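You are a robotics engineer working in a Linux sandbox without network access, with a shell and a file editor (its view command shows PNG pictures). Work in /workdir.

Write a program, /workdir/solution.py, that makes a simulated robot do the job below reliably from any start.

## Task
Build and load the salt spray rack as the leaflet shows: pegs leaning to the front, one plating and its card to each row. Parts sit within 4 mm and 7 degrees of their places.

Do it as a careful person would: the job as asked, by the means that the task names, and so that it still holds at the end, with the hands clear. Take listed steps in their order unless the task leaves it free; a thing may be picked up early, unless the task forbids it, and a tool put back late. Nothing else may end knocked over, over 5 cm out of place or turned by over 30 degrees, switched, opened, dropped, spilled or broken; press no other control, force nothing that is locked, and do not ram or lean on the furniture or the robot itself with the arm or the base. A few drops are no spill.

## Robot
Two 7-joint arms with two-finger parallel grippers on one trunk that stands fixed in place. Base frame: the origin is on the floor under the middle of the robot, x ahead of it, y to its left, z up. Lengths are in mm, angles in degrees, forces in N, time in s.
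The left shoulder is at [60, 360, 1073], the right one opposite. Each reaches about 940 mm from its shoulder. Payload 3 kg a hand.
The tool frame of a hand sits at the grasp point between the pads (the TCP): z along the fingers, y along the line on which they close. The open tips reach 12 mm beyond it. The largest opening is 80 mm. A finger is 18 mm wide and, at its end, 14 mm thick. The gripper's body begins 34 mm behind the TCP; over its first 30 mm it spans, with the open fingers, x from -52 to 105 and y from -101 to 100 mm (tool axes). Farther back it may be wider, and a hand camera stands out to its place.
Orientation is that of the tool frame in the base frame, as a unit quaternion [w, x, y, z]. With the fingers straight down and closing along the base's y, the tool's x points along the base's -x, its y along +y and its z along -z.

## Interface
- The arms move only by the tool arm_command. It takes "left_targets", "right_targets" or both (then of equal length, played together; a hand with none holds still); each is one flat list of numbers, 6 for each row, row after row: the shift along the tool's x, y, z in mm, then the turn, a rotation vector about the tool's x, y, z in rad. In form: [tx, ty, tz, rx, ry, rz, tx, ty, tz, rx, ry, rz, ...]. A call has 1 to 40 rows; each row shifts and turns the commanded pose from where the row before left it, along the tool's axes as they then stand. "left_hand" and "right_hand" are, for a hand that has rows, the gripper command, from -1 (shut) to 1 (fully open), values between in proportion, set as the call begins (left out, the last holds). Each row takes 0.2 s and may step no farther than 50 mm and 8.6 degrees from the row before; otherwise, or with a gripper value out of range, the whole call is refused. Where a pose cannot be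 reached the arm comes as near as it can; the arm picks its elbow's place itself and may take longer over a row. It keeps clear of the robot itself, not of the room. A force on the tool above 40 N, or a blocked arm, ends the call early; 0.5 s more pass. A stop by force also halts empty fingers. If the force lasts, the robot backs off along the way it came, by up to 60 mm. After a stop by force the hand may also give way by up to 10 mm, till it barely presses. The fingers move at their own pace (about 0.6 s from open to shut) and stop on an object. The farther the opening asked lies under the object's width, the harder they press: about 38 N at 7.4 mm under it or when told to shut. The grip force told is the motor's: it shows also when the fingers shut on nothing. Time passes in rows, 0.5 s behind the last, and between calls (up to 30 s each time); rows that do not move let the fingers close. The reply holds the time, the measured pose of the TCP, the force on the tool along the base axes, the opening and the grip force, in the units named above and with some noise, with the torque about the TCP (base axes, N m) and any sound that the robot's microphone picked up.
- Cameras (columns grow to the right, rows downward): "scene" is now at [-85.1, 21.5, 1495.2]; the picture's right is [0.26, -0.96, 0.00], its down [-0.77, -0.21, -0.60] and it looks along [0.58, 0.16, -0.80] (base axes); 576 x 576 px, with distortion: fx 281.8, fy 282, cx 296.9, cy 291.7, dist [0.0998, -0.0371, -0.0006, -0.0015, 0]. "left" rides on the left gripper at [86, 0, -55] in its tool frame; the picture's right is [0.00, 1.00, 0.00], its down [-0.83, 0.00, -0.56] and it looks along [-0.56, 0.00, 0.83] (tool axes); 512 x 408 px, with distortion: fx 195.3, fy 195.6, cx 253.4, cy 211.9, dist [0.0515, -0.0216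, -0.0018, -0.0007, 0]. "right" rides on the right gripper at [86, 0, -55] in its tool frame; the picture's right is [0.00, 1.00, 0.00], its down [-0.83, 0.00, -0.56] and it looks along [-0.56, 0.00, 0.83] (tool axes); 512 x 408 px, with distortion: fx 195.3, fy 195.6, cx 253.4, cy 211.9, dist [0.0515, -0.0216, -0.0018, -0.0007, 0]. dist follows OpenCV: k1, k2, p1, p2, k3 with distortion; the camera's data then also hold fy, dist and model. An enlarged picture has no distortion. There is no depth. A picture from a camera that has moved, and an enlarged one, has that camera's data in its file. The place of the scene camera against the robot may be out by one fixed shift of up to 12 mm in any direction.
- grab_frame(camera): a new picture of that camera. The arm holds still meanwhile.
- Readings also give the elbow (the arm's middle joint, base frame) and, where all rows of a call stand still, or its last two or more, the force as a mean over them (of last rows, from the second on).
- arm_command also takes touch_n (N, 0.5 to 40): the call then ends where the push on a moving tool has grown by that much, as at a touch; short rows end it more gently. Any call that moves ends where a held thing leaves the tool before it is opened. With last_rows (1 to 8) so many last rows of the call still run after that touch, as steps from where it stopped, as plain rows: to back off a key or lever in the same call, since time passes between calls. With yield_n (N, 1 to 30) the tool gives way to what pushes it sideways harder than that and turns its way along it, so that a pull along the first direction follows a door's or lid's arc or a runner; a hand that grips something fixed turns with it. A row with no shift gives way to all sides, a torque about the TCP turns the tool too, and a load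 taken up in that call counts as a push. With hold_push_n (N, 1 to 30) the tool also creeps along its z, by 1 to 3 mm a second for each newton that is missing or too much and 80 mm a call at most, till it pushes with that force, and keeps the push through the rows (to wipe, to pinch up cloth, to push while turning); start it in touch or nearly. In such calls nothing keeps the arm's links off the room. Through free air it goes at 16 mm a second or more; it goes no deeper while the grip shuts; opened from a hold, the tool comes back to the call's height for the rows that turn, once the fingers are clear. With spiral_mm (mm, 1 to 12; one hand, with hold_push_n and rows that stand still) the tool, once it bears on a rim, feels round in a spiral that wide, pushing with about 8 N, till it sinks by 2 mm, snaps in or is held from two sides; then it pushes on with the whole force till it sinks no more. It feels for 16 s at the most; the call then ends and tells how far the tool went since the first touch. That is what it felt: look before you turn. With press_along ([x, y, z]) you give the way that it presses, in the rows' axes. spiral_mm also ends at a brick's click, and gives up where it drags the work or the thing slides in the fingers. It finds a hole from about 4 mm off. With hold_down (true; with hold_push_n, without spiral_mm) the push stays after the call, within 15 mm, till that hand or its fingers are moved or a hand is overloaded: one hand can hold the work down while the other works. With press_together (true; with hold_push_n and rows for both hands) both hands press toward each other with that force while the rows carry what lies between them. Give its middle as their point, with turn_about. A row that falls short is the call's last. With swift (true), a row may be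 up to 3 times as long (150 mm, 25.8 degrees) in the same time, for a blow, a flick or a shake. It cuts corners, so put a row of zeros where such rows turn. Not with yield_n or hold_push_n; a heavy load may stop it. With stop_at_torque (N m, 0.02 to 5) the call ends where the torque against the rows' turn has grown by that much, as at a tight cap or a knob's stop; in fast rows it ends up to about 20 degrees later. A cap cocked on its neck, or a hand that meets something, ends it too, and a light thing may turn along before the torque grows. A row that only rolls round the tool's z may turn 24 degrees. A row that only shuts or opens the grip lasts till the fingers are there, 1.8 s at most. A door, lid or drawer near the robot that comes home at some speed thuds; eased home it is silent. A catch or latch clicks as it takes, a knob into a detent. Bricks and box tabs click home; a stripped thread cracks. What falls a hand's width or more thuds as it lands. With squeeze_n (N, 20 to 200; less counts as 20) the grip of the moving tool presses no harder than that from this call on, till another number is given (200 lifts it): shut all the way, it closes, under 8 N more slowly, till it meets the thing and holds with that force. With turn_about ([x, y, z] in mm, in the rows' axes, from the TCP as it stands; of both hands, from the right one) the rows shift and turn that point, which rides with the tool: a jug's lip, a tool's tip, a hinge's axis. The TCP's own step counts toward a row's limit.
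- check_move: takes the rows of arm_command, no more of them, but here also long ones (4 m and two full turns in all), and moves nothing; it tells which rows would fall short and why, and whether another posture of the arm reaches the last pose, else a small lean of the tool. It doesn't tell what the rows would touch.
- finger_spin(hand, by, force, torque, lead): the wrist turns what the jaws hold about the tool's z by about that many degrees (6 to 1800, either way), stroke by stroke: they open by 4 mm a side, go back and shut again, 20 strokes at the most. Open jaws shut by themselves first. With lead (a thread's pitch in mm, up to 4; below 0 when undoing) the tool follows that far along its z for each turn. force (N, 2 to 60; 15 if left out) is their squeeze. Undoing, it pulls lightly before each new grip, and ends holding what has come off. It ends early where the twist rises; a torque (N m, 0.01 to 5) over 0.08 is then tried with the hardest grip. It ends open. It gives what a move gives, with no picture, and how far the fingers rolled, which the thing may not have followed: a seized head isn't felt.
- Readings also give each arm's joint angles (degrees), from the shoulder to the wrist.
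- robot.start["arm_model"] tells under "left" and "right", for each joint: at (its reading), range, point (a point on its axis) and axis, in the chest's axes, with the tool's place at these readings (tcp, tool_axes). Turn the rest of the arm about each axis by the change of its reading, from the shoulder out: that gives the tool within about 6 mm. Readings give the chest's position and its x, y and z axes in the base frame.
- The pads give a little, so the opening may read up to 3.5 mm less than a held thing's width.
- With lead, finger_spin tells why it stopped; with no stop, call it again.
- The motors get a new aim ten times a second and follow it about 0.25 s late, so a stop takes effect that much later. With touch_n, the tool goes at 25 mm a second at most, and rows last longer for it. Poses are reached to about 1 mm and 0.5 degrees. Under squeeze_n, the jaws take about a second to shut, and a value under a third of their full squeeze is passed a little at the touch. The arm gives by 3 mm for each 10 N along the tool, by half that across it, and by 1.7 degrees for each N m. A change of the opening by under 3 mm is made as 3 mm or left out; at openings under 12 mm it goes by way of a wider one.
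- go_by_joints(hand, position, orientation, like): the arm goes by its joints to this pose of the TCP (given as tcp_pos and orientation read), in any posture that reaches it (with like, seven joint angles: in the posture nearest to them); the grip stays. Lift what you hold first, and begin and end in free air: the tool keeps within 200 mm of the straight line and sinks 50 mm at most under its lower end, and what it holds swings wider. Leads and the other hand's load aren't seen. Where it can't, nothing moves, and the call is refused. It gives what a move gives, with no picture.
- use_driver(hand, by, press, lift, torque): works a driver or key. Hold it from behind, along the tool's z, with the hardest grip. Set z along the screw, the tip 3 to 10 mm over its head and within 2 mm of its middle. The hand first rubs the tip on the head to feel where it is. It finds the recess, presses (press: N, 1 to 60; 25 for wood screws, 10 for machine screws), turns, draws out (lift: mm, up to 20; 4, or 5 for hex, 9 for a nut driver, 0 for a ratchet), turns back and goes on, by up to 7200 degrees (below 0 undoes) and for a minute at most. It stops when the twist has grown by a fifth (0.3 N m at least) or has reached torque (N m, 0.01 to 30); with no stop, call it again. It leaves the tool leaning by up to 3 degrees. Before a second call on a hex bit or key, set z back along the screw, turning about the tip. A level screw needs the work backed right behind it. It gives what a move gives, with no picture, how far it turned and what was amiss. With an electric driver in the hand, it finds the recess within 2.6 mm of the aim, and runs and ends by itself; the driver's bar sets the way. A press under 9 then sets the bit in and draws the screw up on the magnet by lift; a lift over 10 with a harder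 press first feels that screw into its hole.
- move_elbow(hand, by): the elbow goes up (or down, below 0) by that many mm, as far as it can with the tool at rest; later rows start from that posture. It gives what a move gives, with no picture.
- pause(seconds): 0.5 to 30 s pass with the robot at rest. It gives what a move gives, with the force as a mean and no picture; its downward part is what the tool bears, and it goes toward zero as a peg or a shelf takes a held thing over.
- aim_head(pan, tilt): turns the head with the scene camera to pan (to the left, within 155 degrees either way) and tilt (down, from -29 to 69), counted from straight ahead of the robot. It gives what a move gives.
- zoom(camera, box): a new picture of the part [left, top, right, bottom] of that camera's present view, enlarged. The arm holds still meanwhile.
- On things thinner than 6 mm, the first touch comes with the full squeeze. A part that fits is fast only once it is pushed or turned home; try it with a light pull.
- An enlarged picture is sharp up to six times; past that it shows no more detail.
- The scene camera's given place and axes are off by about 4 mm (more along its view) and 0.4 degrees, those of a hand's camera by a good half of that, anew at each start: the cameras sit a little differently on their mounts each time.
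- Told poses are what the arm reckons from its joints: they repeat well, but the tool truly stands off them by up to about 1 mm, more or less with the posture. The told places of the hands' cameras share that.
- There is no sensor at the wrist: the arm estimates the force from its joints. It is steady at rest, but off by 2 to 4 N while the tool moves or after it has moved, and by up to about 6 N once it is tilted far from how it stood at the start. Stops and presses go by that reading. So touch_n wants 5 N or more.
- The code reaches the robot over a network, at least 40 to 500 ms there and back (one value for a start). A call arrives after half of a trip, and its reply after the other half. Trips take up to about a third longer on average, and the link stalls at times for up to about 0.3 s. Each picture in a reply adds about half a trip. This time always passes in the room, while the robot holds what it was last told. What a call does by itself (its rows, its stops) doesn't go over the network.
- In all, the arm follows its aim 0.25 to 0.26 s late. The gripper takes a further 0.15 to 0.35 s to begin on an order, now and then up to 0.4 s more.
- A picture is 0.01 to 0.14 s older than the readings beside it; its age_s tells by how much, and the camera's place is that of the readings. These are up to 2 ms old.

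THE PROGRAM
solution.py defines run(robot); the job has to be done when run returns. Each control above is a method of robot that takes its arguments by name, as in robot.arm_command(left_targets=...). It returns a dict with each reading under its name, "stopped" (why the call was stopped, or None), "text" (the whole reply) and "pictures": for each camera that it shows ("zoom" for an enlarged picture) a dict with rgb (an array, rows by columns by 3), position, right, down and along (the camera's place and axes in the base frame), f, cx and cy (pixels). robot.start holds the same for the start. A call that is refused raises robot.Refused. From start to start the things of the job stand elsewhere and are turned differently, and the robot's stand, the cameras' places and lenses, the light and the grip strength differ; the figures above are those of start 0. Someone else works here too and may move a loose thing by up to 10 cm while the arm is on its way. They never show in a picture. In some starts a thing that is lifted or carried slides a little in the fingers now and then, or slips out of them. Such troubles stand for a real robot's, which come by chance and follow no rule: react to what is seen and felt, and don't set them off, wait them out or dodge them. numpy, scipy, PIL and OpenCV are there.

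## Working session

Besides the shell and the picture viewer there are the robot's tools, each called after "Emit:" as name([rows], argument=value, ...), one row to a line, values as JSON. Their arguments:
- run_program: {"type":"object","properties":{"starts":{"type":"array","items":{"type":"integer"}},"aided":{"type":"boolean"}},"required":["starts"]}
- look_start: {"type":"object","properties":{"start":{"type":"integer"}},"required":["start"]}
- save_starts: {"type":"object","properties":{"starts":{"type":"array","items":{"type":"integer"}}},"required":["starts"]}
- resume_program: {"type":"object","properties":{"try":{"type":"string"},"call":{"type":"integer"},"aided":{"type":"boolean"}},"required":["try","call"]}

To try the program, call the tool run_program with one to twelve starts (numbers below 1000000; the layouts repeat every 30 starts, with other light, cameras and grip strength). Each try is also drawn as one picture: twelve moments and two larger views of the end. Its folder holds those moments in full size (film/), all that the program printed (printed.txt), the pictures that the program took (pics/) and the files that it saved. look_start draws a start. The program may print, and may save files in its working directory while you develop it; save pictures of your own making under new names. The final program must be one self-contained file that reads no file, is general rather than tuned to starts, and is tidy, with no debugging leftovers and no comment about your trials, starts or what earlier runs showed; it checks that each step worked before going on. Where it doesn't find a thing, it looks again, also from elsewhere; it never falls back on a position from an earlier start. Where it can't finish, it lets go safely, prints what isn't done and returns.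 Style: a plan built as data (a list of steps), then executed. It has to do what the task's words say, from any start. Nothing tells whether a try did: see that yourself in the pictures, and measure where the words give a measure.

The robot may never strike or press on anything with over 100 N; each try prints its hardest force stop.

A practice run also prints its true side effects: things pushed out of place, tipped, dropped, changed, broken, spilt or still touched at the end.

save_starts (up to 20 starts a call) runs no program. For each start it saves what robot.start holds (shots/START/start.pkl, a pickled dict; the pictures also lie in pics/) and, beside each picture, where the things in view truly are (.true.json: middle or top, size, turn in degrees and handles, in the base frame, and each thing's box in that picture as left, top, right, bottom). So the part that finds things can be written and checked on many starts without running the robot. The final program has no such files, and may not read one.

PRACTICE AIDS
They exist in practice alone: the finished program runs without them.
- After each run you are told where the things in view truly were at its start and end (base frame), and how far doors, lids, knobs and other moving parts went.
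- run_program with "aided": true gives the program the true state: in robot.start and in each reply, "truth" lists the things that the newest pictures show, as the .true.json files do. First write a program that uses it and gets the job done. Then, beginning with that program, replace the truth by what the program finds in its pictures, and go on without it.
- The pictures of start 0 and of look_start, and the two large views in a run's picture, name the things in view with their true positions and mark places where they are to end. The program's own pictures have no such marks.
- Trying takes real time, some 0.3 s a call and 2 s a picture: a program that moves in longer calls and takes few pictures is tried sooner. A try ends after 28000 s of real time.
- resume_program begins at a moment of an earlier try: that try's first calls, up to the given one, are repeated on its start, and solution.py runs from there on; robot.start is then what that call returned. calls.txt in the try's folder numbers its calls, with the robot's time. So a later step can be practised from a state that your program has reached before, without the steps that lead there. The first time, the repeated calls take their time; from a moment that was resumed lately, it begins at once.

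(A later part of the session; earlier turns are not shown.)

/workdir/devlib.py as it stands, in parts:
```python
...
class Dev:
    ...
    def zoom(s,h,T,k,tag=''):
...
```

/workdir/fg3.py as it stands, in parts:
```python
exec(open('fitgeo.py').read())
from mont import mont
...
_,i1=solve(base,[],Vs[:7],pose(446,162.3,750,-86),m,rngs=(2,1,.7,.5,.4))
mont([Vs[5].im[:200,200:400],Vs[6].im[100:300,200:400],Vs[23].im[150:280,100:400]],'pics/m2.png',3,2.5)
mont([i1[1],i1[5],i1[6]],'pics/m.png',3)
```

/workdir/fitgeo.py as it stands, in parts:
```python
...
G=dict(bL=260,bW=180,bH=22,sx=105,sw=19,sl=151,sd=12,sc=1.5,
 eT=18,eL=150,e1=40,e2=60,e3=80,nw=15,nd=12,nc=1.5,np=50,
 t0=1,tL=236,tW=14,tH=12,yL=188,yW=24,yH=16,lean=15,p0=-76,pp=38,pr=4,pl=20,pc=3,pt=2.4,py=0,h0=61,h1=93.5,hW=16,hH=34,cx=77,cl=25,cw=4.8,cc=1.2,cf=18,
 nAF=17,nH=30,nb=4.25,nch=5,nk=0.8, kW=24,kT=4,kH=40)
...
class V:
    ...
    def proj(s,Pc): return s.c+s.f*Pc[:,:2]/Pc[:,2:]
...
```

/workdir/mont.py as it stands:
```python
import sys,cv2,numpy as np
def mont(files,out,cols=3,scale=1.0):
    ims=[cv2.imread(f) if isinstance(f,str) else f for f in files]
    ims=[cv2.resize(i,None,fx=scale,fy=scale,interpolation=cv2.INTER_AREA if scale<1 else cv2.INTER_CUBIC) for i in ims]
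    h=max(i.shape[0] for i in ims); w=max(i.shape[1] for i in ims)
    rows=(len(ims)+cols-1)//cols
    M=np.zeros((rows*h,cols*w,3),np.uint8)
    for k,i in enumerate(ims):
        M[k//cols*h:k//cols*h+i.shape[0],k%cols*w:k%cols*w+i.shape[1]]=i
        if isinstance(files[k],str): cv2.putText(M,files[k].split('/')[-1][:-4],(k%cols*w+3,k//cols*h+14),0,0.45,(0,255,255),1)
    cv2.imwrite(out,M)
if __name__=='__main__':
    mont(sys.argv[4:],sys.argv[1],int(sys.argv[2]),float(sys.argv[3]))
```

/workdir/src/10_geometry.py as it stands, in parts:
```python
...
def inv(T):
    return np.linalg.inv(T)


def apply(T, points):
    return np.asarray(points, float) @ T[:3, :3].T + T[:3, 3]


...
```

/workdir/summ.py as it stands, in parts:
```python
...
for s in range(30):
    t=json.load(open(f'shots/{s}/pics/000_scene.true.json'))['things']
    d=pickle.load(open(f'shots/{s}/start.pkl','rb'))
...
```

Emit:
run_program(starts=[0,1,2,3,4,5,6,7,8,9], aided=true)

```text
start 0: the program ran to its end; ended at 8 s after 8 calls; force stops 0; side effects: none; picture: runs/007_start0/film.png
truly, at the start (base frame, mm): grey rack base middle [446.0, 163.0, 761.0], turned -86.0 degrees; stepped rack end middle [306.0, 242.0, 790.0], turned 5.0 degrees; stepped rack end middle [316.0, 68.0, 790.0], turned 6.0 degrees; peg bar middle [406.0, 355.0, 768.0], turned 1.0 degrees; silver test nut middle [382.0, -81.0, 768.0], turned -95.0 degrees; silver test nut middle [332.0, -77.0, 768.0], turned -95.0 degrees; silver test nut middle [324.0, -172.0, 768.0], turned -95.0 degrees; silver test nut middle [431.0, -85.0, 768.0], turned -95.0 degrees; blue lot card middle [599.0, -219.0, 775.0], turned -72.0 degrees; peg bar middle [471.0, 436.0, 768.0], turned 8.0 degrees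; gold test nut middle [423.0, -181.0, 768.0], turned -95.0 degrees; gold test nut middle [374.0, -177.0, 768.0], turned -95.0 degrees; gold test nut middle [477.0, -137.0, 768.0], turned -95.0 degrees; gold test nut middle [427.0, -133.0, 768.0], turned -95.0 degrees; red lot card middle [568.0, -124.0, 775.0], turned -72.0 degrees; peg bar middle [372.0, 521.0, 768.0], turned 0.0 degrees
truly, at the end (base frame, mm): grey rack base middle [446.0, 163.0, 761.0], turned -86.0 degrees; stepped rack end middle [306.0, 242.0, 790.0], turned 5.0 degrees; stepped rack end middle [316.0, 68.0, 790.0], turned 6.0 degrees; peg bar middle [406.0, 355.0, 768.0], turned 1.0 degrees; silver test nut middle [382.0, -81.0, 768.0], turned -95.0 degrees; silver test nut middle [332.0, -77.0, 768.0], turned -95.0 degrees; silver test nut middle [324.0, -172.0, 768.0], turned -95.0 degrees; silver test nut middle [431.0, -85.0, 768.0], turned -95.0 degrees; blue lot card middle [599.0, -219.0, 775.0], turned -72.0 degrees; peg bar middle [471.0, 436.0, 768.0], turned 8.0 degrees; gold test nut middle [423.0, -181.0, 768.0], turned -95.0 degrees; gold test nut middle [374.0, -177.0, 768.0], turned -95.0 degrees; gold test nut middle [477.0, -137.0, 768.0], turned -95.0 degrees; gold test nut middle [427.0, -133.0, 768.0], turned -95.0 degrees; red lot card middle [568.0, -124.0, 775.0], turned -72.0 degrees; peg bar middle [372.0, 521.0, 768.0], turned 0.0 degrees
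move left [ 330.  700. 1130.] err [ 0.  -0.2  0.9] [ 0.29 -0.14  0.12] None [-21.2, -24.9, -26.7, 132.5, -11.3, 70.3, -2.0] 3.3
move right [ 350. -520. 1130.] err [ 0.1  0.  -0.4] [0. 0. 0.] None [-13.9, -42.7, -12.2, 147.6, -8.5, 74.6, -20.7] 6.1
zoom  (576, 576, 3) 493.4 283.9 329.5
zoom  (576, 576, 3) 1134.3 292.6 260.5
zoom  (576, 576, 3) 1136.8 618.4 363.3
zoom  (576, 576, 3) 1135.5 -80.5 250.9
zoom  (576, 576, 3) 1134.3 227.8 545.1
{'stopped': None, 'text': 'left hand would fall short: row 4 (row 4: joint 4, 7 at its end (1 is at the shoulder); short by 732.0 mm and 0.0 degrees; no clear posture reaches the last pose from here)', 'left hand would fall short': 'row 4 (row 4: joint 4, 7 at its end (1 is at the shoulder); short by 732.0 mm and 0.0 degrees; no clear posture reaches the last pose from here)', 'pictures': {}}

start 1: the program ran to its end; ended at 6 s after 8 calls; force stops 0; side effects: none; picture: runs/007_start1/film.png
truly, at the start (base frame, mm): grey rack base middle [599.0, 284.0, 761.0], turned -85.0 degrees; stepped rack end middle [465.0, 341.0, 790.0], turned 5.0 degrees; stepped rack end middle [463.0, 166.0, 790.0], turned -4.0 degrees; peg bar middle [559.0, 471.0, 768.0], turned -1.0 degrees; silver test nut middle [536.0, -17.0, 768.0], turned -93.0 degrees; silver test nut middle [486.0, -15.0, 768.0], turned -93.0 degrees; silver test nut middle [481.0, -111.0, 768.0], turned -93.0 degrees; silver test nut middle [586.0, -20.0, 768.0], turned -93.0 degrees; blue lot card middle [759.0, -116.0, 775.0], turned -106.0 degrees; peg bar middle [612.0, 521.0, 768.0], turned 4.0 degrees; gold test nut middle [581.0, -116.0, 768.0], turned -93.0 degrees; gold test nut middle [531.0, -113.0, 768.0], turned -93.0 degrees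; gold test nut middle [633.0, -70.0, 768.0], turned -93.0 degrees; gold test nut middle [583.0, -68.0, 768.0], turned -93.0 degrees; red lot card middle [786.0, -20.0, 775.0], turned -106.0 degrees; peg bar middle [553.0, 613.0, 768.0], turned -4.0 degrees
truly, at the end (base frame, mm): grey rack base middle [599.0, 284.0, 761.0], turned -85.0 degrees; stepped rack end middle [465.0, 341.0, 790.0], turned 5.0 degrees; stepped rack end middle [463.0, 166.0, 790.0], turned -4.0 degrees; peg bar middle [559.0, 471.0, 768.0], turned -1.0 degrees; silver test nut middle [536.0, -17.0, 768.0], turned -93.0 degrees; silver test nut middle [486.0, -15.0, 768.0], turned -93.0 degrees; silver test nut middle [481.0, -111.0, 768.0], turned -93.0 degrees; silver test nut middle [586.0, -20.0, 768.0], turned -93.0 degrees; blue lot card middle [759.0, -116.0, 775.0], turned -106.0 degrees; peg bar middle [612.0, 521.0, 768.0], turned 4.0 degrees; gold test nut middle [581.0, -116.0, 768.0], turned -93.0 degrees; gold test nut middle [531.0, -113.0, 768.0], turned -93.0 degrees; gold test nut middle [633.0, -70.0, 768.0], turned -93.0 degrees; gold test nut middle [583.0, -68.0, 768.0], turned -93.0 degrees; red lot card middle [786.0, -20.0, 775.0], turned -106.0 degrees; peg bar middle [553.0, 613.0, 768.0], turned -4.0 degrees
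move left [ 330.  700. 1130.] err [ 0.2  0.6 -0.4] [ 0.04 -0.11  0.23] None [-23.6, -24.4, -24.7, 132.7, -10.5, 69.8, -2.8] 3.1
move right [ 350. -520. 1130.] err [-0.9  0.  -0.2] [-0.23 -0.23 -0.11] None [-11.1, -43.5, -14.6, 147.7, -10.1, 74.9, -19.2] 5.4
zoom  (576, 576, 3) 434.5 256.5 295.7
zoom  (576, 576, 3) 993.8 295.4 341.6
zoom  (576, 576, 3) 1000.6 534.8 428.9
zoom  (576, 576, 3) 995.0 4.2 316.1
zoom  (576, 576, 3) 994.5 228.8 553.6
{'stopped': None, 'text': 'left hand would fall short: row 4 (row 4: joint 4, 7 at its end (1 is at the shoulder); short by 732.0 mm and 0.0 degrees; no clear posture reaches the last pose from here)', 'left hand would fall short': 'row 4 (row 4: joint 4, 7 at its end (1 is at the shoulder); short by 732.0 mm and 0.0 degrees; no clear posture reaches the last pose from here)', 'pictures': {}}

start 2: the program ran to its end; ended at 7 s after 8 calls; force stops 0; side effects: none; picture: runs/007_start2/film.png
truly, at the start (base frame, mm): grey rack base middle [500.0, 180.0, 761.0], turned -89.0 degrees; stepped rack end middle [359.0, 280.0, 790.0], turned -7.0 degrees; stepped rack end middle [360.0, 98.0, 790.0], turned 8.0 degrees; peg bar middle [434.0, 422.0, 768.0], turned -1.0 degrees; silver test nut middle [436.0, -49.0, 768.0], turned -91.0 degrees; silver test nut middle [386.0, -48.0, 768.0], turned -91.0 degrees; silver test nut middle [385.0, -144.0, 768.0], turned -91.0 degrees; silver test nut middle [486.0, -50.0, 768.0], turned -91.0 degrees; blue lot card middle [685.0, -165.0, 775.0], turned -71.0 degrees; peg bar middle [577.0, 473.0, 768.0], turned -2.0 degrees; gold test nut middle [485.0, -146.0, 768.0], turned -91.0 degrees; gold test nut middle [435.0, -145.0, 768.0], turned -91.0 degrees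; gold test nut middle [535.0, -99.0, 768.0], turned -91.0 degrees; gold test nut middle [485.0, -98.0, 768.0], turned -91.0 degrees; red lot card middle [652.0, -70.0, 775.0], turned -71.0 degrees; peg bar middle [576.0, 557.0, 768.0], turned -171.0 degrees
truly, at the end (base frame, mm): grey rack base middle [500.0, 180.0, 761.0], turned -89.0 degrees; stepped rack end middle [359.0, 280.0, 790.0], turned -7.0 degrees; stepped rack end middle [360.0, 98.0, 790.0], turned 8.0 degrees; peg bar middle [434.0, 422.0, 768.0], turned -1.0 degrees; silver test nut middle [436.0, -49.0, 768.0], turned -91.0 degrees; silver test nut middle [386.0, -48.0, 768.0], turned -91.0 degrees; silver test nut middle [385.0, -144.0, 768.0], turned -91.0 degrees; silver test nut middle [486.0, -50.0, 768.0], turned -91.0 degrees; blue lot card middle [685.0, -165.0, 775.0], turned -71.0 degrees; peg bar middle [577.0, 473.0, 768.0], turned -2.0 degrees; gold test nut middle [485.0, -146.0, 768.0], turned -91.0 degrees; gold test nut middle [435.0, -145.0, 768.0], turned -91.0 degrees; gold test nut middle [535.0, -99.0, 768.0], turned -91.0 degrees; gold test nut middle [485.0, -98.0, 768.0], turned -91.0 degrees; red lot card middle [652.0, -70.0, 775.0], turned -71.0 degrees; peg bar middle [576.0, 557.0, 768.0], turned -171.0 degrees
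move left [ 330.  700. 1130.] err [ 0.2  0.9 -0.6] [0.07 0.15 0.38] None [-21.7, -24.5, -26.3, 132.5, -11.1, 70.2, -2.4] 3.4
move right [ 350. -520. 1130.] err [ 0.1  0.4 -0.3] [-0.23 -0.23 -0.23] None [-10.3, -43.5, -15.2, 147.6, -10.5, 74.9, -18.8] 5.6
zoom  (576, 576, 3) 437.7 271.4 310.0
zoom  (576, 576, 3) 1002.0 264.9 278.3
zoom  (576, 576, 3) 1005.0 536.4 370.6
zoom  (576, 576, 3) 1003.2 -53.6 259.7
zoom  (576, 576, 3) 1003.2 202.5 515.7
{'stopped': None, 'text': 'left hand would fall short: row 4 (row 4: joint 4, 7 at its end (1 is at the shoulder); short by 732.0 mm and 0.0 degrees; no clear posture reaches the last pose from here)', 'left hand would fall short': 'row 4 (row 4: joint 4, 7 at its end (1 is at the shoulder); short by 732.0 mm and 0.0 degrees; no clear posture reaches the last pose from here)', 'pictures': {}}

start 3: the program ran to its end; ended at 7 s after 8 calls; force stops 0; side effects: none; picture: runs/007_start3/film.png
truly, at the start (base frame, mm): grey rack base middle [548.0, 104.0, 761.0], turned -92.0 degrees; stepped rack end middle [396.0, 181.0, 790.0], turned -14.0 degrees; stepped rack end middle [407.0, 1.0, 790.0], turned 4.0 degrees; peg bar middle [504.0, 299.0, 768.0], turned -3.0 degrees; silver test nut middle [460.0, -156.0, 768.0], turned -89.0 degrees; silver test nut middle [410.0, -157.0, 768.0], turned -89.0 degrees; silver test nut middle [412.0, -253.0, 768.0], turned -89.0 degrees; silver test nut middle [510.0, -155.0, 768.0], turned -89.0 degrees; blue lot card middle [744.0, -289.0, 775.0], turned -94.0 degrees; peg bar middle [532.0, 372.0, 768.0], turned -3.0 degrees; gold test nut middle [512.0, -251.0, 768.0], turned -89.0 degrees; gold test nut middle [462.0, -252.0, 768.0], turned -89.0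 degrees; gold test nut middle [561.0, -202.0, 768.0], turned -89.0 degrees; gold test nut middle [511.0, -203.0, 768.0], turned -89.0 degrees; red lot card middle [751.0, -189.0, 775.0], turned -94.0 degrees; peg bar middle [513.0, 448.0, 768.0], turned -6.0 degrees
truly, at the end (base frame, mm): grey rack base middle [548.0, 104.0, 761.0], turned -92.0 degrees; stepped rack end middle [396.0, 181.0, 790.0], turned -14.0 degrees; stepped rack end middle [407.0, 1.0, 790.0], turned 4.0 degrees; peg bar middle [504.0, 299.0, 768.0], turned -3.0 degrees; silver test nut middle [460.0, -156.0, 768.0], turned -89.0 degrees; silver test nut middle [410.0, -157.0, 768.0], turned -89.0 degrees; silver test nut middle [412.0, -253.0, 768.0], turned -89.0 degrees; silver test nut middle [510.0, -155.0, 768.0], turned -89.0 degrees; blue lot card middle [744.0, -289.0, 775.0], turned -94.0 degrees; peg bar middle [532.0, 372.0, 768.0], turned -3.0 degrees; gold test nut middle [512.0, -251.0, 768.0], turned -89.0 degrees; gold test nut middle [462.0, -252.0, 768.0], turned -89.0 degrees; gold test nut middle [561.0, -202.0, 768.0], turned -89.0 degrees; gold test nut middle [511.0, -203.0, 768.0], turned -89.0 degrees; red lot card middle [751.0, -189.0, 775.0], turned -94.0 degrees; peg bar middle [513.0, 448.0, 768.0], turned -6.0 degrees
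move left [ 330.  700. 1130.] err [ 0.   0.  -0.4] [ 0.04 -0.11 -0.24] None [-6.3, -29.3, -38.9, 132.4, -18.8, 72.0, 4.7] 4.3
move right [ 350. -520. 1130.] err [-0.9  0.2  0.2] [-0.11 -0.23 -0.11] None [-13.4, -43.1, -12.7, 147.7, -8.8, 74.7, -20.5] 6.1
zoom  (576, 576, 3) 452.2 319.6 306.0
zoom  (576, 576, 3) 1034.6 285.6 294.1
zoom  (576, 576, 3) 1036.3 581.4 354.1
zoom  (576, 576, 3) 1035.2 -26.2 314.1
zoom  (576, 576, 3) 1034.6 253.7 538.2
{'stopped': None, 'text': 'left hand would fall short: row 4 (row 4: joint 4, 7 at its end (1 is at the shoulder); short by 732.0 mm and 0.0 degrees; no clear posture reaches the last pose from here)', 'left hand would fall short': 'row 4 (row 4: joint 4, 7 at its end (1 is at the shoulder); short by 732.0 mm and 0.0 degrees; no clear posture reaches the last pose from here)', 'pictures': {}}

start 4: the program ran to its end; ended at 8 s after 8 calls; force stops 0; side effects: none; picture: runs/007_start4/film.png
truly, at the start (base frame, mm): grey rack base middle [539.0, 204.0, 761.0], turned -85.0 degrees; stepped rack end middle [400.0, 289.0, 790.0], turned 6.0 degrees; stepped rack end middle [409.0, 109.0, 790.0], turned -3.0 degrees; peg bar middle [508.0, 412.0, 768.0], turned 4.0 degrees; silver test nut middle [472.0, -60.0, 768.0], turned -82.0 degrees; silver test nut middle [422.0, -66.0, 768.0], turned -82.0 degrees; silver test nut middle [435.0, -162.0, 768.0], turned -82.0 degrees; silver test nut middle [521.0, -53.0, 768.0], turned -82.0 degrees; blue lot card middle [706.0, -154.0, 775.0], turned -112.0 degrees; peg bar middle [513.0, 468.0, 768.0], turned -2.0 degrees; gold test nut middle [534.0, -148.0, 768.0], turned -82.0 degrees; gold test nut middle [485.0, -155.0, 768.0], turned -82.0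 degrees; gold test nut middle [577.0, -94.0, 768.0], turned -82.0 degrees; gold test nut middle [528.0, -101.0, 768.0], turned -82.0 degrees; red lot card middle [743.0, -61.0, 775.0], turned -112.0 degrees; peg bar middle [580.0, 544.0, 768.0], turned 170.0 degrees
truly, at the end (base frame, mm): grey rack base middle [539.0, 204.0, 761.0], turned -85.0 degrees; stepped rack end middle [400.0, 289.0, 790.0], turned 6.0 degrees; stepped rack end middle [409.0, 109.0, 790.0], turned -3.0 degrees; peg bar middle [508.0, 412.0, 768.0], turned 4.0 degrees; silver test nut middle [472.0, -60.0, 768.0], turned -82.0 degrees; silver test nut middle [422.0, -66.0, 768.0], turned -82.0 degrees; silver test nut middle [435.0, -162.0, 768.0], turned -82.0 degrees; silver test nut middle [521.0, -53.0, 768.0], turned -82.0 degrees; blue lot card middle [706.0, -154.0, 775.0], turned -112.0 degrees; peg bar middle [513.0, 468.0, 768.0], turned -2.0 degrees; gold test nut middle [534.0, -148.0, 768.0], turned -82.0 degrees; gold test nut middle [485.0, -155.0, 768.0], turned -82.0 degrees; gold test nut middle [577.0, -94.0, 768.0], turned -82.0 degrees; gold test nut middle [528.0, -101.0, 768.0], turned -82.0 degrees; red lot card middle [743.0, -61.0, 775.0], turned -112.0 degrees; peg bar middle [580.0, 544.0, 768.0], turned 170.0 degrees
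move left [ 330.  700. 1130.] err [ 1.1 -1.   0.8] [-0.19  0.18  0.38] None [-21.9, -24.6, -25.7, 132.5, -11.3, 70.5, -2.0] 4.0
move right [ 350. -520. 1130.] err [-0.5  0.7 -0.3] [-0.23 -0.23 -0.11] None [-8.9, -43.8, -16.2, 147.6, -11.3, 75.2, -18.0] 6.2
zoom  (576, 576, 3) 494.3 263.7 230.8
zoom  (576, 576, 3) 1136.7 262.2 117.3
zoom  (576, 576, 3) 1137.4 557.4 220.9
zoom  (576, 576, 3) 1145.4 -97.2 88.9
zoom  (576, 576, 3) 1137.4 193.0 373.5
{'stopped': None, 'text': 'left hand would fall short: row 4 (row 4: joint 4, 7 at its end (1 is at the shoulder); short by 732.0 mm and 0.0 degrees; no clear posture reaches the last pose from here)', 'left hand would fall short': 'row 4 (row 4: joint 4, 7 at its end (1 is at the shoulder); short by 732.0 mm and 0.0 degrees; no clear posture reaches the last pose from here)', 'pictures': {}}

start 5: the program ran to its end; ended at 6 s after 8 calls; force stops 0; side effects: none; picture: runs/007_start5/film.png
truly, at the start (base frame, mm): grey rack base middle [443.0, 208.0, 761.0], turned -86.0 degrees; stepped rack end middle [286.0, 294.0, 790.0], turned 1.0 degrees; stepped rack end middle [308.0, 109.0, 790.0], turned -2.0 degrees; peg bar middle [409.0, 405.0, 768.0], turned -1.0 degrees; silver test nut middle [370.0, -56.0, 768.0], turned -86.0 degrees; silver test nut middle [320.0, -59.0, 768.0], turned -86.0 degrees; silver test nut middle [326.0, -154.0, 768.0], turned -86.0 degrees; silver test nut middle [419.0, -52.0, 768.0], turned -86.0 degrees; blue lot card middle [620.0, -164.0, 775.0], turned -103.0 degrees; peg bar middle [498.0, 462.0, 768.0], turned 1.0 degrees; gold test nut middle [425.0, -148.0, 768.0], turned -86.0 degrees; gold test nut middle [375.0, -151.0, 768.0], turned -86.0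 degrees; gold test nut middle [472.0, -97.0, 768.0], turned -86.0 degrees; gold test nut middle [422.0, -100.0, 768.0], turned -86.0 degrees; red lot card middle [642.0, -67.0, 775.0], turned -103.0 degrees; peg bar middle [394.0, 513.0, 768.0], turned 177.0 degrees
truly, at the end (base frame, mm): grey rack base middle [443.0, 208.0, 761.0], turned -86.0 degrees; stepped rack end middle [286.0, 294.0, 790.0], turned 1.0 degrees; stepped rack end middle [308.0, 109.0, 790.0], turned -2.0 degrees; peg bar middle [409.0, 405.0, 768.0], turned -1.0 degrees; silver test nut middle [370.0, -56.0, 768.0], turned -86.0 degrees; silver test nut middle [320.0, -59.0, 768.0], turned -86.0 degrees; silver test nut middle [326.0, -154.0, 768.0], turned -86.0 degrees; silver test nut middle [419.0, -52.0, 768.0], turned -86.0 degrees; blue lot card middle [620.0, -164.0, 775.0], turned -103.0 degrees; peg bar middle [498.0, 462.0, 768.0], turned 1.0 degrees; gold test nut middle [425.0, -148.0, 768.0], turned -86.0 degrees; gold test nut middle [375.0, -151.0, 768.0], turned -86.0 degrees; gold test nut middle [472.0, -97.0, 768.0], turned -86.0 degrees; gold test nut middle [422.0, -100.0, 768.0], turned -86.0 degrees; red lot card middle [642.0, -67.0, 775.0], turned -103.0 degrees; peg bar middle [394.0, 513.0, 768.0], turned 177.0 degrees
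move left [ 330.  700. 1130.] err [-0.3 -0.4  0.1] [0.36 0.01 0.12] None [-16.0, -26.1, -31.1, 132.6, -13.6, 70.8, 0.0] 3.2
move right [ 350. -520. 1130.] err [-0.2  0.4  0.3] [-0.34 -0.23  0.  ] None [-7.6, -43.9, -17.3, 147.4, -12.0, 75.4, -17.2] 5.1
zoom  (576, 576, 3) 449.8 281.1 333.7
zoom  (576, 576, 3) 1031.0 335.3 291.8
zoom  (576, 576, 3) 1033.8 625.0 386.0
zoom  (576, 576, 3) 1031.0 -0.4 281.0
zoom  (576, 576, 3) 1029.8 274.5 548.3
{'stopped': None, 'text': 'left hand would fall short: row 4 (row 4: joint 4, 7 at its end (1 is at the shoulder); short by 732.0 mm and 0.0 degrees; no clear posture reaches the last pose from here)', 'left hand would fall short': 'row 4 (row 4: joint 4, 7 at its end (1 is at the shoulder); short by 732.0 mm and 0.0 degrees; no clear posture reaches the last pose from here)', 'pictures': {}}

start 6: the program ran to its end; ended at 6 s after 8 calls; force stops 0; side effects: none; picture: runs/007_start6/film.png
truly, at the start (base frame, mm): grey rack base middle [484.0, 116.0, 761.0], turned -93.0 degrees; stepped rack end middle [326.0, 236.0, 790.0], turned 0.0 degrees; stepped rack end middle [347.0, 67.0, 790.0], turned -2.0 degrees; peg bar middle [480.0, 330.0, 768.0], turned -7.0 degrees; silver test nut middle [443.0, -105.0, 768.0], turned -90.0 degrees; silver test nut middle [393.0, -105.0, 768.0], turned -90.0 degrees; silver test nut middle [393.0, -201.0, 768.0], turned -90.0 degrees; silver test nut middle [493.0, -105.0, 768.0], turned -90.0 degrees; blue lot card middle [624.0, -231.0, 775.0], turned -88.0 degrees; peg bar middle [436.0, 406.0, 768.0], turned -9.0 degrees; gold test nut middle [493.0, -201.0, 768.0], turned -90.0 degrees; gold test nut middle [443.0, -201.0, 768.0], turned -90.0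 degrees; gold test nut middle [543.0, -153.0, 768.0], turned -90.0 degrees; gold test nut middle [493.0, -153.0, 768.0], turned -90.0 degrees; red lot card middle [621.0, -131.0, 775.0], turned -88.0 degrees; peg bar middle [553.0, 514.0, 768.0], turned 178.0 degrees
truly, at the end (base frame, mm): grey rack base middle [484.0, 116.0, 761.0], turned -93.0 degrees; stepped rack end middle [326.0, 236.0, 790.0], turned 0.0 degrees; stepped rack end middle [347.0, 67.0, 790.0], turned -2.0 degrees; peg bar middle [480.0, 330.0, 768.0], turned -7.0 degrees; silver test nut middle [443.0, -105.0, 768.0], turned -90.0 degrees; silver test nut middle [393.0, -105.0, 768.0], turned -90.0 degrees; silver test nut middle [393.0, -201.0, 768.0], turned -90.0 degrees; silver test nut middle [493.0, -105.0, 768.0], turned -90.0 degrees; blue lot card middle [624.0, -231.0, 775.0], turned -88.0 degrees; peg bar middle [436.0, 406.0, 768.0], turned -9.0 degrees; gold test nut middle [493.0, -201.0, 768.0], turned -90.0 degrees; gold test nut middle [443.0, -201.0, 768.0], turned -90.0 degrees; gold test nut middle [543.0, -153.0, 768.0], turned -90.0 degrees; gold test nut middle [493.0, -153.0, 768.0], turned -90.0 degrees; red lot card middle [621.0, -131.0, 775.0], turned -88.0 degrees; peg bar middle [553.0, 514.0, 768.0], turned 178.0 degrees
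move left [ 330.  700. 1130.] err [-0.8 -0.1 -0.4] [0.22 0.08 0.01] None [-13.9, -26.7, -32.9, 132.5, -14.8, 71.1, 1.0] 3.4
move right [ 350. -520. 1130.] err [-0.1  0.3  1. ] [-0.11 -0.23 -0.11] None [-8.8, -43.8, -16.3, 147.5, -11.4, 75.3, -17.9] 5.4
zoom  (576, 576, 3) 482.2 327.7 259.8
zoom  (576, 576, 3) 1108.1 324.0 122.4
zoom  (576, 576, 3) 1109.9 655.6 186.9
zoom  (576, 576, 3) 1111.1 -26.3 149.5
zoom  (576, 576, 3) 1107.4 291.3 394.8
{'stopped': None, 'text': 'left hand would fall short: row 4 (row 4: joint 4, 7 at its end (1 is at the shoulder); short by 734.0 mm and 0.0 degrees; no clear posture reaches the last pose from here)', 'left hand would fall short': 'row 4 (row 4: joint 4, 7 at its end (1 is at the shoulder); short by 734.0 mm and 0.0 degrees; no clear posture reaches the last pose from here)', 'pictures': {}}

start 7: the program ran to its end; ended at 6 s after 8 calls; force stops 0; side effects: none; picture: runs/007_start7/film.png
truly, at the start (base frame, mm): grey rack base middle [457.0, 260.0, 761.0], turned -91.0 degrees; stepped rack end middle [317.0, 380.0, 790.0], turned 3.0 degrees; stepped rack end middle [311.0, 186.0, 790.0], turned -13.0 degrees; peg bar middle [397.0, 507.0, 768.0], turned 3.0 degrees; silver test nut middle [381.0, 34.0, 768.0], turned -93.0 degrees; silver test nut middle [331.0, 36.0, 768.0], turned -93.0 degrees; silver test nut middle [327.0, -59.0, 768.0], turned -93.0 degrees; silver test nut middle [431.0, 32.0, 768.0], turned -93.0 degrees; blue lot card middle [614.0, -80.0, 775.0], turned -70.0 degrees; peg bar middle [422.0, 577.0, 768.0], turned -1.0 degrees; gold test nut middle [427.0, -64.0, 768.0], turned -93.0 degrees; gold test nut middle [377.0, -62.0, 768.0], turned -93.0 degrees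; gold test nut middle [479.0, -18.0, 768.0], turned -93.0 degrees; gold test nut middle [429.0, -16.0, 768.0], turned -93.0 degrees; red lot card middle [581.0, 14.0, 775.0], turned -70.0 degrees; peg bar middle [522.0, 634.0, 768.0], turned 1.0 degrees
truly, at the end (base frame, mm): grey rack base middle [457.0, 260.0, 761.0], turned -91.0 degrees; stepped rack end middle [317.0, 380.0, 790.0], turned 3.0 degrees; stepped rack end middle [311.0, 186.0, 790.0], turned -13.0 degrees; peg bar middle [397.0, 507.0, 768.0], turned 3.0 degrees; silver test nut middle [381.0, 34.0, 768.0], turned -93.0 degrees; silver test nut middle [331.0, 36.0, 768.0], turned -93.0 degrees; silver test nut middle [327.0, -59.0, 768.0], turned -93.0 degrees; silver test nut middle [431.0, 32.0, 768.0], turned -93.0 degrees; blue lot card middle [614.0, -80.0, 775.0], turned -70.0 degrees; peg bar middle [422.0, 577.0, 768.0], turned -1.0 degrees; gold test nut middle [427.0, -64.0, 768.0], turned -93.0 degrees; gold test nut middle [377.0, -62.0, 768.0], turned -93.0 degrees; gold test nut middle [479.0, -18.0, 768.0], turned -93.0 degrees; gold test nut middle [429.0, -16.0, 768.0], turned -93.0 degrees; red lot card middle [581.0, 14.0, 775.0], turned -70.0 degrees; peg bar middle [522.0, 634.0, 768.0], turned 1.0 degrees
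move left [ 330.  700. 1130.] err [-0.8  0.2  0. ] [ 0.04 -0.11  0.01] None [-23.9, -24.5, -24.4, 132.8, -10.5, 70.0, -2.7] 2.6
move right [ 350. -520. 1130.] err [-0.2  0.3  0.1] [-0.23 -0.23 -0.11] None [-9.1, -43.7, -16.1, 147.6, -11.1, 75.2, -18.0] 5.2
zoom  (576, 576, 3) 485.4 270.1 280.1
zoom  (576, 576, 3) 1119.1 369.4 180.9
zoom  (576, 576, 3) 1117.9 666.2 286.6
zoom  (576, 576, 3) 1119.8 9.4 159.5
zoom  (576, 576, 3) 1116.7 297.1 447.1
{'stopped': None, 'text': 'left hand would fall short: row 4 (row 4: joint 4, 7 at its end (1 is at the shoulder); short by 734.0 mm and 0.0 degrees; no clear posture reaches the last pose from here)', 'left hand would fall short': 'row 4 (row 4: joint 4, 7 at its end (1 is at the shoulder); short by 734.0 mm and 0.0 degrees; no clear posture reaches the last pose from here)', 'pictures': {}}

start 8: the program ran to its end; ended at 8 s after 8 calls; force stops 0; side effects: none; picture: runs/007_start8/film.png
truly, at the start (base frame, mm): grey rack base middle [442.0, 232.0, 761.0], turned -86.0 degrees; stepped rack end middle [295.0, 302.0, 790.0], turned -7.0 degrees; stepped rack end middle [309.0, 128.0, 790.0], turned 0.0 degrees; peg bar middle [418.0, 420.0, 768.0], turned -1.0 degrees; silver test nut middle [373.0, -43.0, 768.0], turned -82.0 degrees; silver test nut middle [324.0, -50.0, 768.0], turned -82.0 degrees; silver test nut middle [337.0, -145.0, 768.0], turned -82.0 degrees; silver test nut middle [423.0, -36.0, 768.0], turned -82.0 degrees; blue lot card middle [639.0, -192.0, 775.0], turned -81.0 degrees; peg bar middle [425.0, 468.0, 768.0], turned 0.0 degrees; gold test nut middle [436.0, -132.0, 768.0], turned -82.0 degrees; gold test nut middle [386.0, -138.0, 768.0], turned -82.0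 degrees; gold test nut middle [479.0, -77.0, 768.0], turned -82.0 degrees; gold test nut middle [429.0, -84.0, 768.0], turned -82.0 degrees; red lot card middle [623.0, -94.0, 775.0], turned -81.0 degrees; peg bar middle [446.0, 518.0, 768.0], turned -175.0 degrees
truly, at the end (base frame, mm): grey rack base middle [442.0, 232.0, 761.0], turned -86.0 degrees; stepped rack end middle [295.0, 302.0, 790.0], turned -7.0 degrees; stepped rack end middle [309.0, 128.0, 790.0], turned 0.0 degrees; peg bar middle [418.0, 420.0, 768.0], turned -1.0 degrees; silver test nut middle [373.0, -43.0, 768.0], turned -82.0 degrees; silver test nut middle [324.0, -50.0, 768.0], turned -82.0 degrees; silver test nut middle [337.0, -145.0, 768.0], turned -82.0 degrees; silver test nut middle [423.0, -36.0, 768.0], turned -82.0 degrees; blue lot card middle [639.0, -192.0, 775.0], turned -81.0 degrees; peg bar middle [425.0, 468.0, 768.0], turned 0.0 degrees; gold test nut middle [436.0, -132.0, 768.0], turned -82.0 degrees; gold test nut middle [386.0, -138.0, 768.0], turned -82.0 degrees; gold test nut middle [479.0, -77.0, 768.0], turned -82.0 degrees; gold test nut middle [429.0, -84.0, 768.0], turned -82.0 degrees; red lot card middle [623.0, -94.0, 775.0], turned -81.0 degrees; peg bar middle [446.0, 518.0, 768.0], turned -175.0 degrees
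move left [ 330.  700. 1130.] err [ 1.6 -1.4  0.4] [-0.14 -0.29  0.01] None [-15.6, -26.4, -31.1, 132.7, -14.2, 70.5, 0.8] 4.0
move right [ 350. -520. 1130.] err [ 0.2 -0.1  0.2] [-0.23 -0.11 -0.11] None [-7.0, -43.9, -17.7, 147.3, -12.3, 75.5, -17.0] 6.3
zoom  (576, 576, 3) 446.7 282.5 331.2
zoom  (576, 576, 3) 1023.8 363.3 291.2
zoom  (576, 576, 3) 1026.8 649.3 383.7
zoom  (576, 576, 3) 1023.3 32.2 281.8
zoom  (576, 576, 3) 1022.6 304.1 545.3
{'stopped': None, 'text': 'left hand would fall short: row 4 (row 4: joint 4, 7 at its end (1 is at the shoulder); short by 732.0 mm and 0.0 degrees; no clear posture reaches the last pose from here)', 'left hand would fall short': 'row 4 (row 4: joint 4, 7 at its end (1 is at the shoulder); short by 732.0 mm and 0.0 degrees; no clear posture reaches the last pose from here)', 'pictures': {}}

start 9: the program ran to its end; ended at 8 s after 8 calls; force stops 0; side effects: none; picture: runs/007_start9/film.png
truly, at the start (base frame, mm): grey rack base middle [443.0, 269.0, 761.0], turned -90.0 degrees; stepped rack end middle [291.0, 327.0, 790.0], turned -5.0 degrees; stepped rack end middle [289.0, 149.0, 790.0], turned -6.0 degrees; peg bar middle [434.0, 460.0, 768.0], turned 7.0 degrees; silver test nut middle [383.0, -7.0, 768.0], turned -86.0 degrees; silver test nut middle [333.0, -10.0, 768.0], turned -86.0 degrees; silver test nut middle [339.0, -106.0, 768.0], turned -86.0 degrees; silver test nut middle [433.0, -4.0, 768.0], turned -86.0 degrees; blue lot card middle [583.0, -138.0, 775.0], turned -98.0 degrees; peg bar middle [417.0, 529.0, 768.0], turned -3.0 degrees; gold test nut middle [439.0, -99.0, 768.0], turned -86.0 degrees; gold test nut middle [389.0, -103.0, 768.0], turned -86.0 degrees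; gold test nut middle [486.0, -48.0, 768.0], turned -86.0 degrees; gold test nut middle [436.0, -52.0, 768.0], turned -86.0 degrees; red lot card middle [598.0, -39.0, 775.0], turned -98.0 degrees; peg bar middle [395.0, 600.0, 768.0], turned 12.0 degrees
truly, at the end (base frame, mm): grey rack base middle [443.0, 269.0, 761.0], turned -90.0 degrees; stepped rack end middle [291.0, 327.0, 790.0], turned -5.0 degrees; stepped rack end middle [289.0, 149.0, 790.0], turned -6.0 degrees; peg bar middle [434.0, 460.0, 768.0], turned 7.0 degrees; silver test nut middle [383.0, -7.0, 768.0], turned -86.0 degrees; silver test nut middle [333.0, -10.0, 768.0], turned -86.0 degrees; silver test nut middle [339.0, -106.0, 768.0], turned -86.0 degrees; silver test nut middle [433.0, -4.0, 768.0], turned -86.0 degrees; blue lot card middle [583.0, -138.0, 775.0], turned -98.0 degrees; peg bar middle [417.0, 529.0, 768.0], turned -3.0 degrees; gold test nut middle [439.0, -99.0, 768.0], turned -86.0 degrees; gold test nut middle [389.0, -103.0, 768.0], turned -86.0 degrees; gold test nut middle [486.0, -48.0, 768.0], turned -86.0 degrees; gold test nut middle [436.0, -52.0, 768.0], turned -86.0 degrees; red lot card middle [598.0, -39.0, 775.0], turned -98.0 degrees; peg bar middle [395.0, 600.0, 768.0], turned 12.0 degrees
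move left [ 330.  700. 1130.] err [ 1.7 -0.6  0.3] [ 0.    0.   -0.24] None [-23.6, -24.3, -24.4, 132.6, -10.4, 70.0, -2.2] 3.6
move right [ 350. -520. 1130.] err [-0.6 -0.4  0.2] [-0.11  0.    0.  ] None [0.0, -45.8, -23.1, 147.1, -16.6, 76.8, -12.8] 6.4
zoom  (576, 576, 3) 474.7 242.1 332.3
zoom  (576, 576, 3) 1089.0 319.9 309.9
zoom  (576, 576, 3) 1095.0 602.1 432.7
zoom  (576, 576, 3) 1089.6 -33.5 265.6
zoom  (576, 576, 3) 1089.0 230.6 571.8
{'stopped': None, 'text': 'left hand would fall short: row 4 (row 4: joint 4, 7 at its end (1 is at the shoulder); short by 731.0 mm and 0.0 degrees; no clear posture reaches the last pose from here)', 'left hand would fall short': 'row 4 (row 4: joint 4, 7 at its end (1 is at the shoulder); short by 731.0 mm and 0.0 degrees; no clear posture reaches the last pose from here)', 'pictures': {}}
```

```bash
cd /workdir; ls runs; cat runs/007_start0/printed.txt
```

```text
002_start1
004_start0
005_start0
006_start0
007_start0
007_start1
007_start2
007_start3
007_start4
007_start5
007_start6
007_start7
007_start8
007_start9
move left [ 330.  700. 1130.] err [ 0.  -0.2  0.9] [ 0.29 -0.14  0.12] None [-21.2, -24.9, -26.7, 132.5, -11.3, 70.3, -2.0] 3.3
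move right [ 350. -520. 1130.] err [ 0.1  0.  -0.4] [0. 0. 0.] None [-13.9, -42.7, -12.2, 147.6, -8.5, 74.6, -20.7] 6.1
zoom  (576, 576, 3) 493.4 283.9 329.5
zoom  (576, 576, 3) 1134.3 292.6 260.5
zoom  (576, 576, 3) 1136.8 618.4 363.3
zoom  (576, 576, 3) 1135.5 -80.5 250.9
zoom  (576, 576, 3) 1134.3 227.8 545.1
{'stopped': None, 'text': 'left hand would fall short: row 4 (row 4: joint 4, 7 at its end (1 is at the shoulder); short by 732.0 mm and 0.0 degrees; no clear posture reaches the last pose from here)', 'left hand would fall short': 'row 4 (row 4: joint 4, 7 at its end (1 is at the shoulder); short by 732.0 mm and 0.0 degrees; no clear posture reaches the last pose from here)', 'pictures': {}}
```

```bash
cd /workdir; cat > wall.py <<'E'
exec(open('fitgeo.py').read())
from mont import mont
import io,contextlib
G.update(sx=105,sw=18.8,sl=150.8,sd=12,sc=1.5)
ims=[]
for s in range(10):
    F=sorted(glob.glob(f'runs/007_start{s}/pics/*zoom.json')); Vs=[V(f[:-5]) for f in F]
    tr=json.load(open(f'shots/{s}/pics/000_scene.true.json'))['things']; b=[t for t in tr if 'base' in t['name']][0]
    v=Vs[0]
    # rectify to table plane around the true base position
    X,Y=np.meshgrid(np.arange(350,-250,-1.5),np.arange(600,-500,-1.5),indexing='ij')
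    P=np.c_[X.ravel()+b['centre'][0],Y.ravel()+b['centre'][1],np.full(X.size,750)]
    u=v.proj(apply(inv(v.T),P)).reshape(*X.shape,2).astype(np.float32)
    im=cv2.remap(v.im,u[...,0],u[...,1],cv2.INTER_LINEAR)
    for x in (100,150,200,250,300): cv2.line(im,(0,int((350-x)/1.5)),(733,int((350-x)/1.5)),(0,255,255),1); cv2.putText(im,str(x),(0,int((350-x)/1.5)),0,.4,(0,0,255))
    ims.append(im)
mont(ims,'pics/m.png',2)
mont([sorted(glob.glob(f'runs/007_start{s}/pics/*zoom.png'))[4] for s in range(1,10)],'pics/m2.png',3)
E
python3 wall.py
```

```text
(no output)
```

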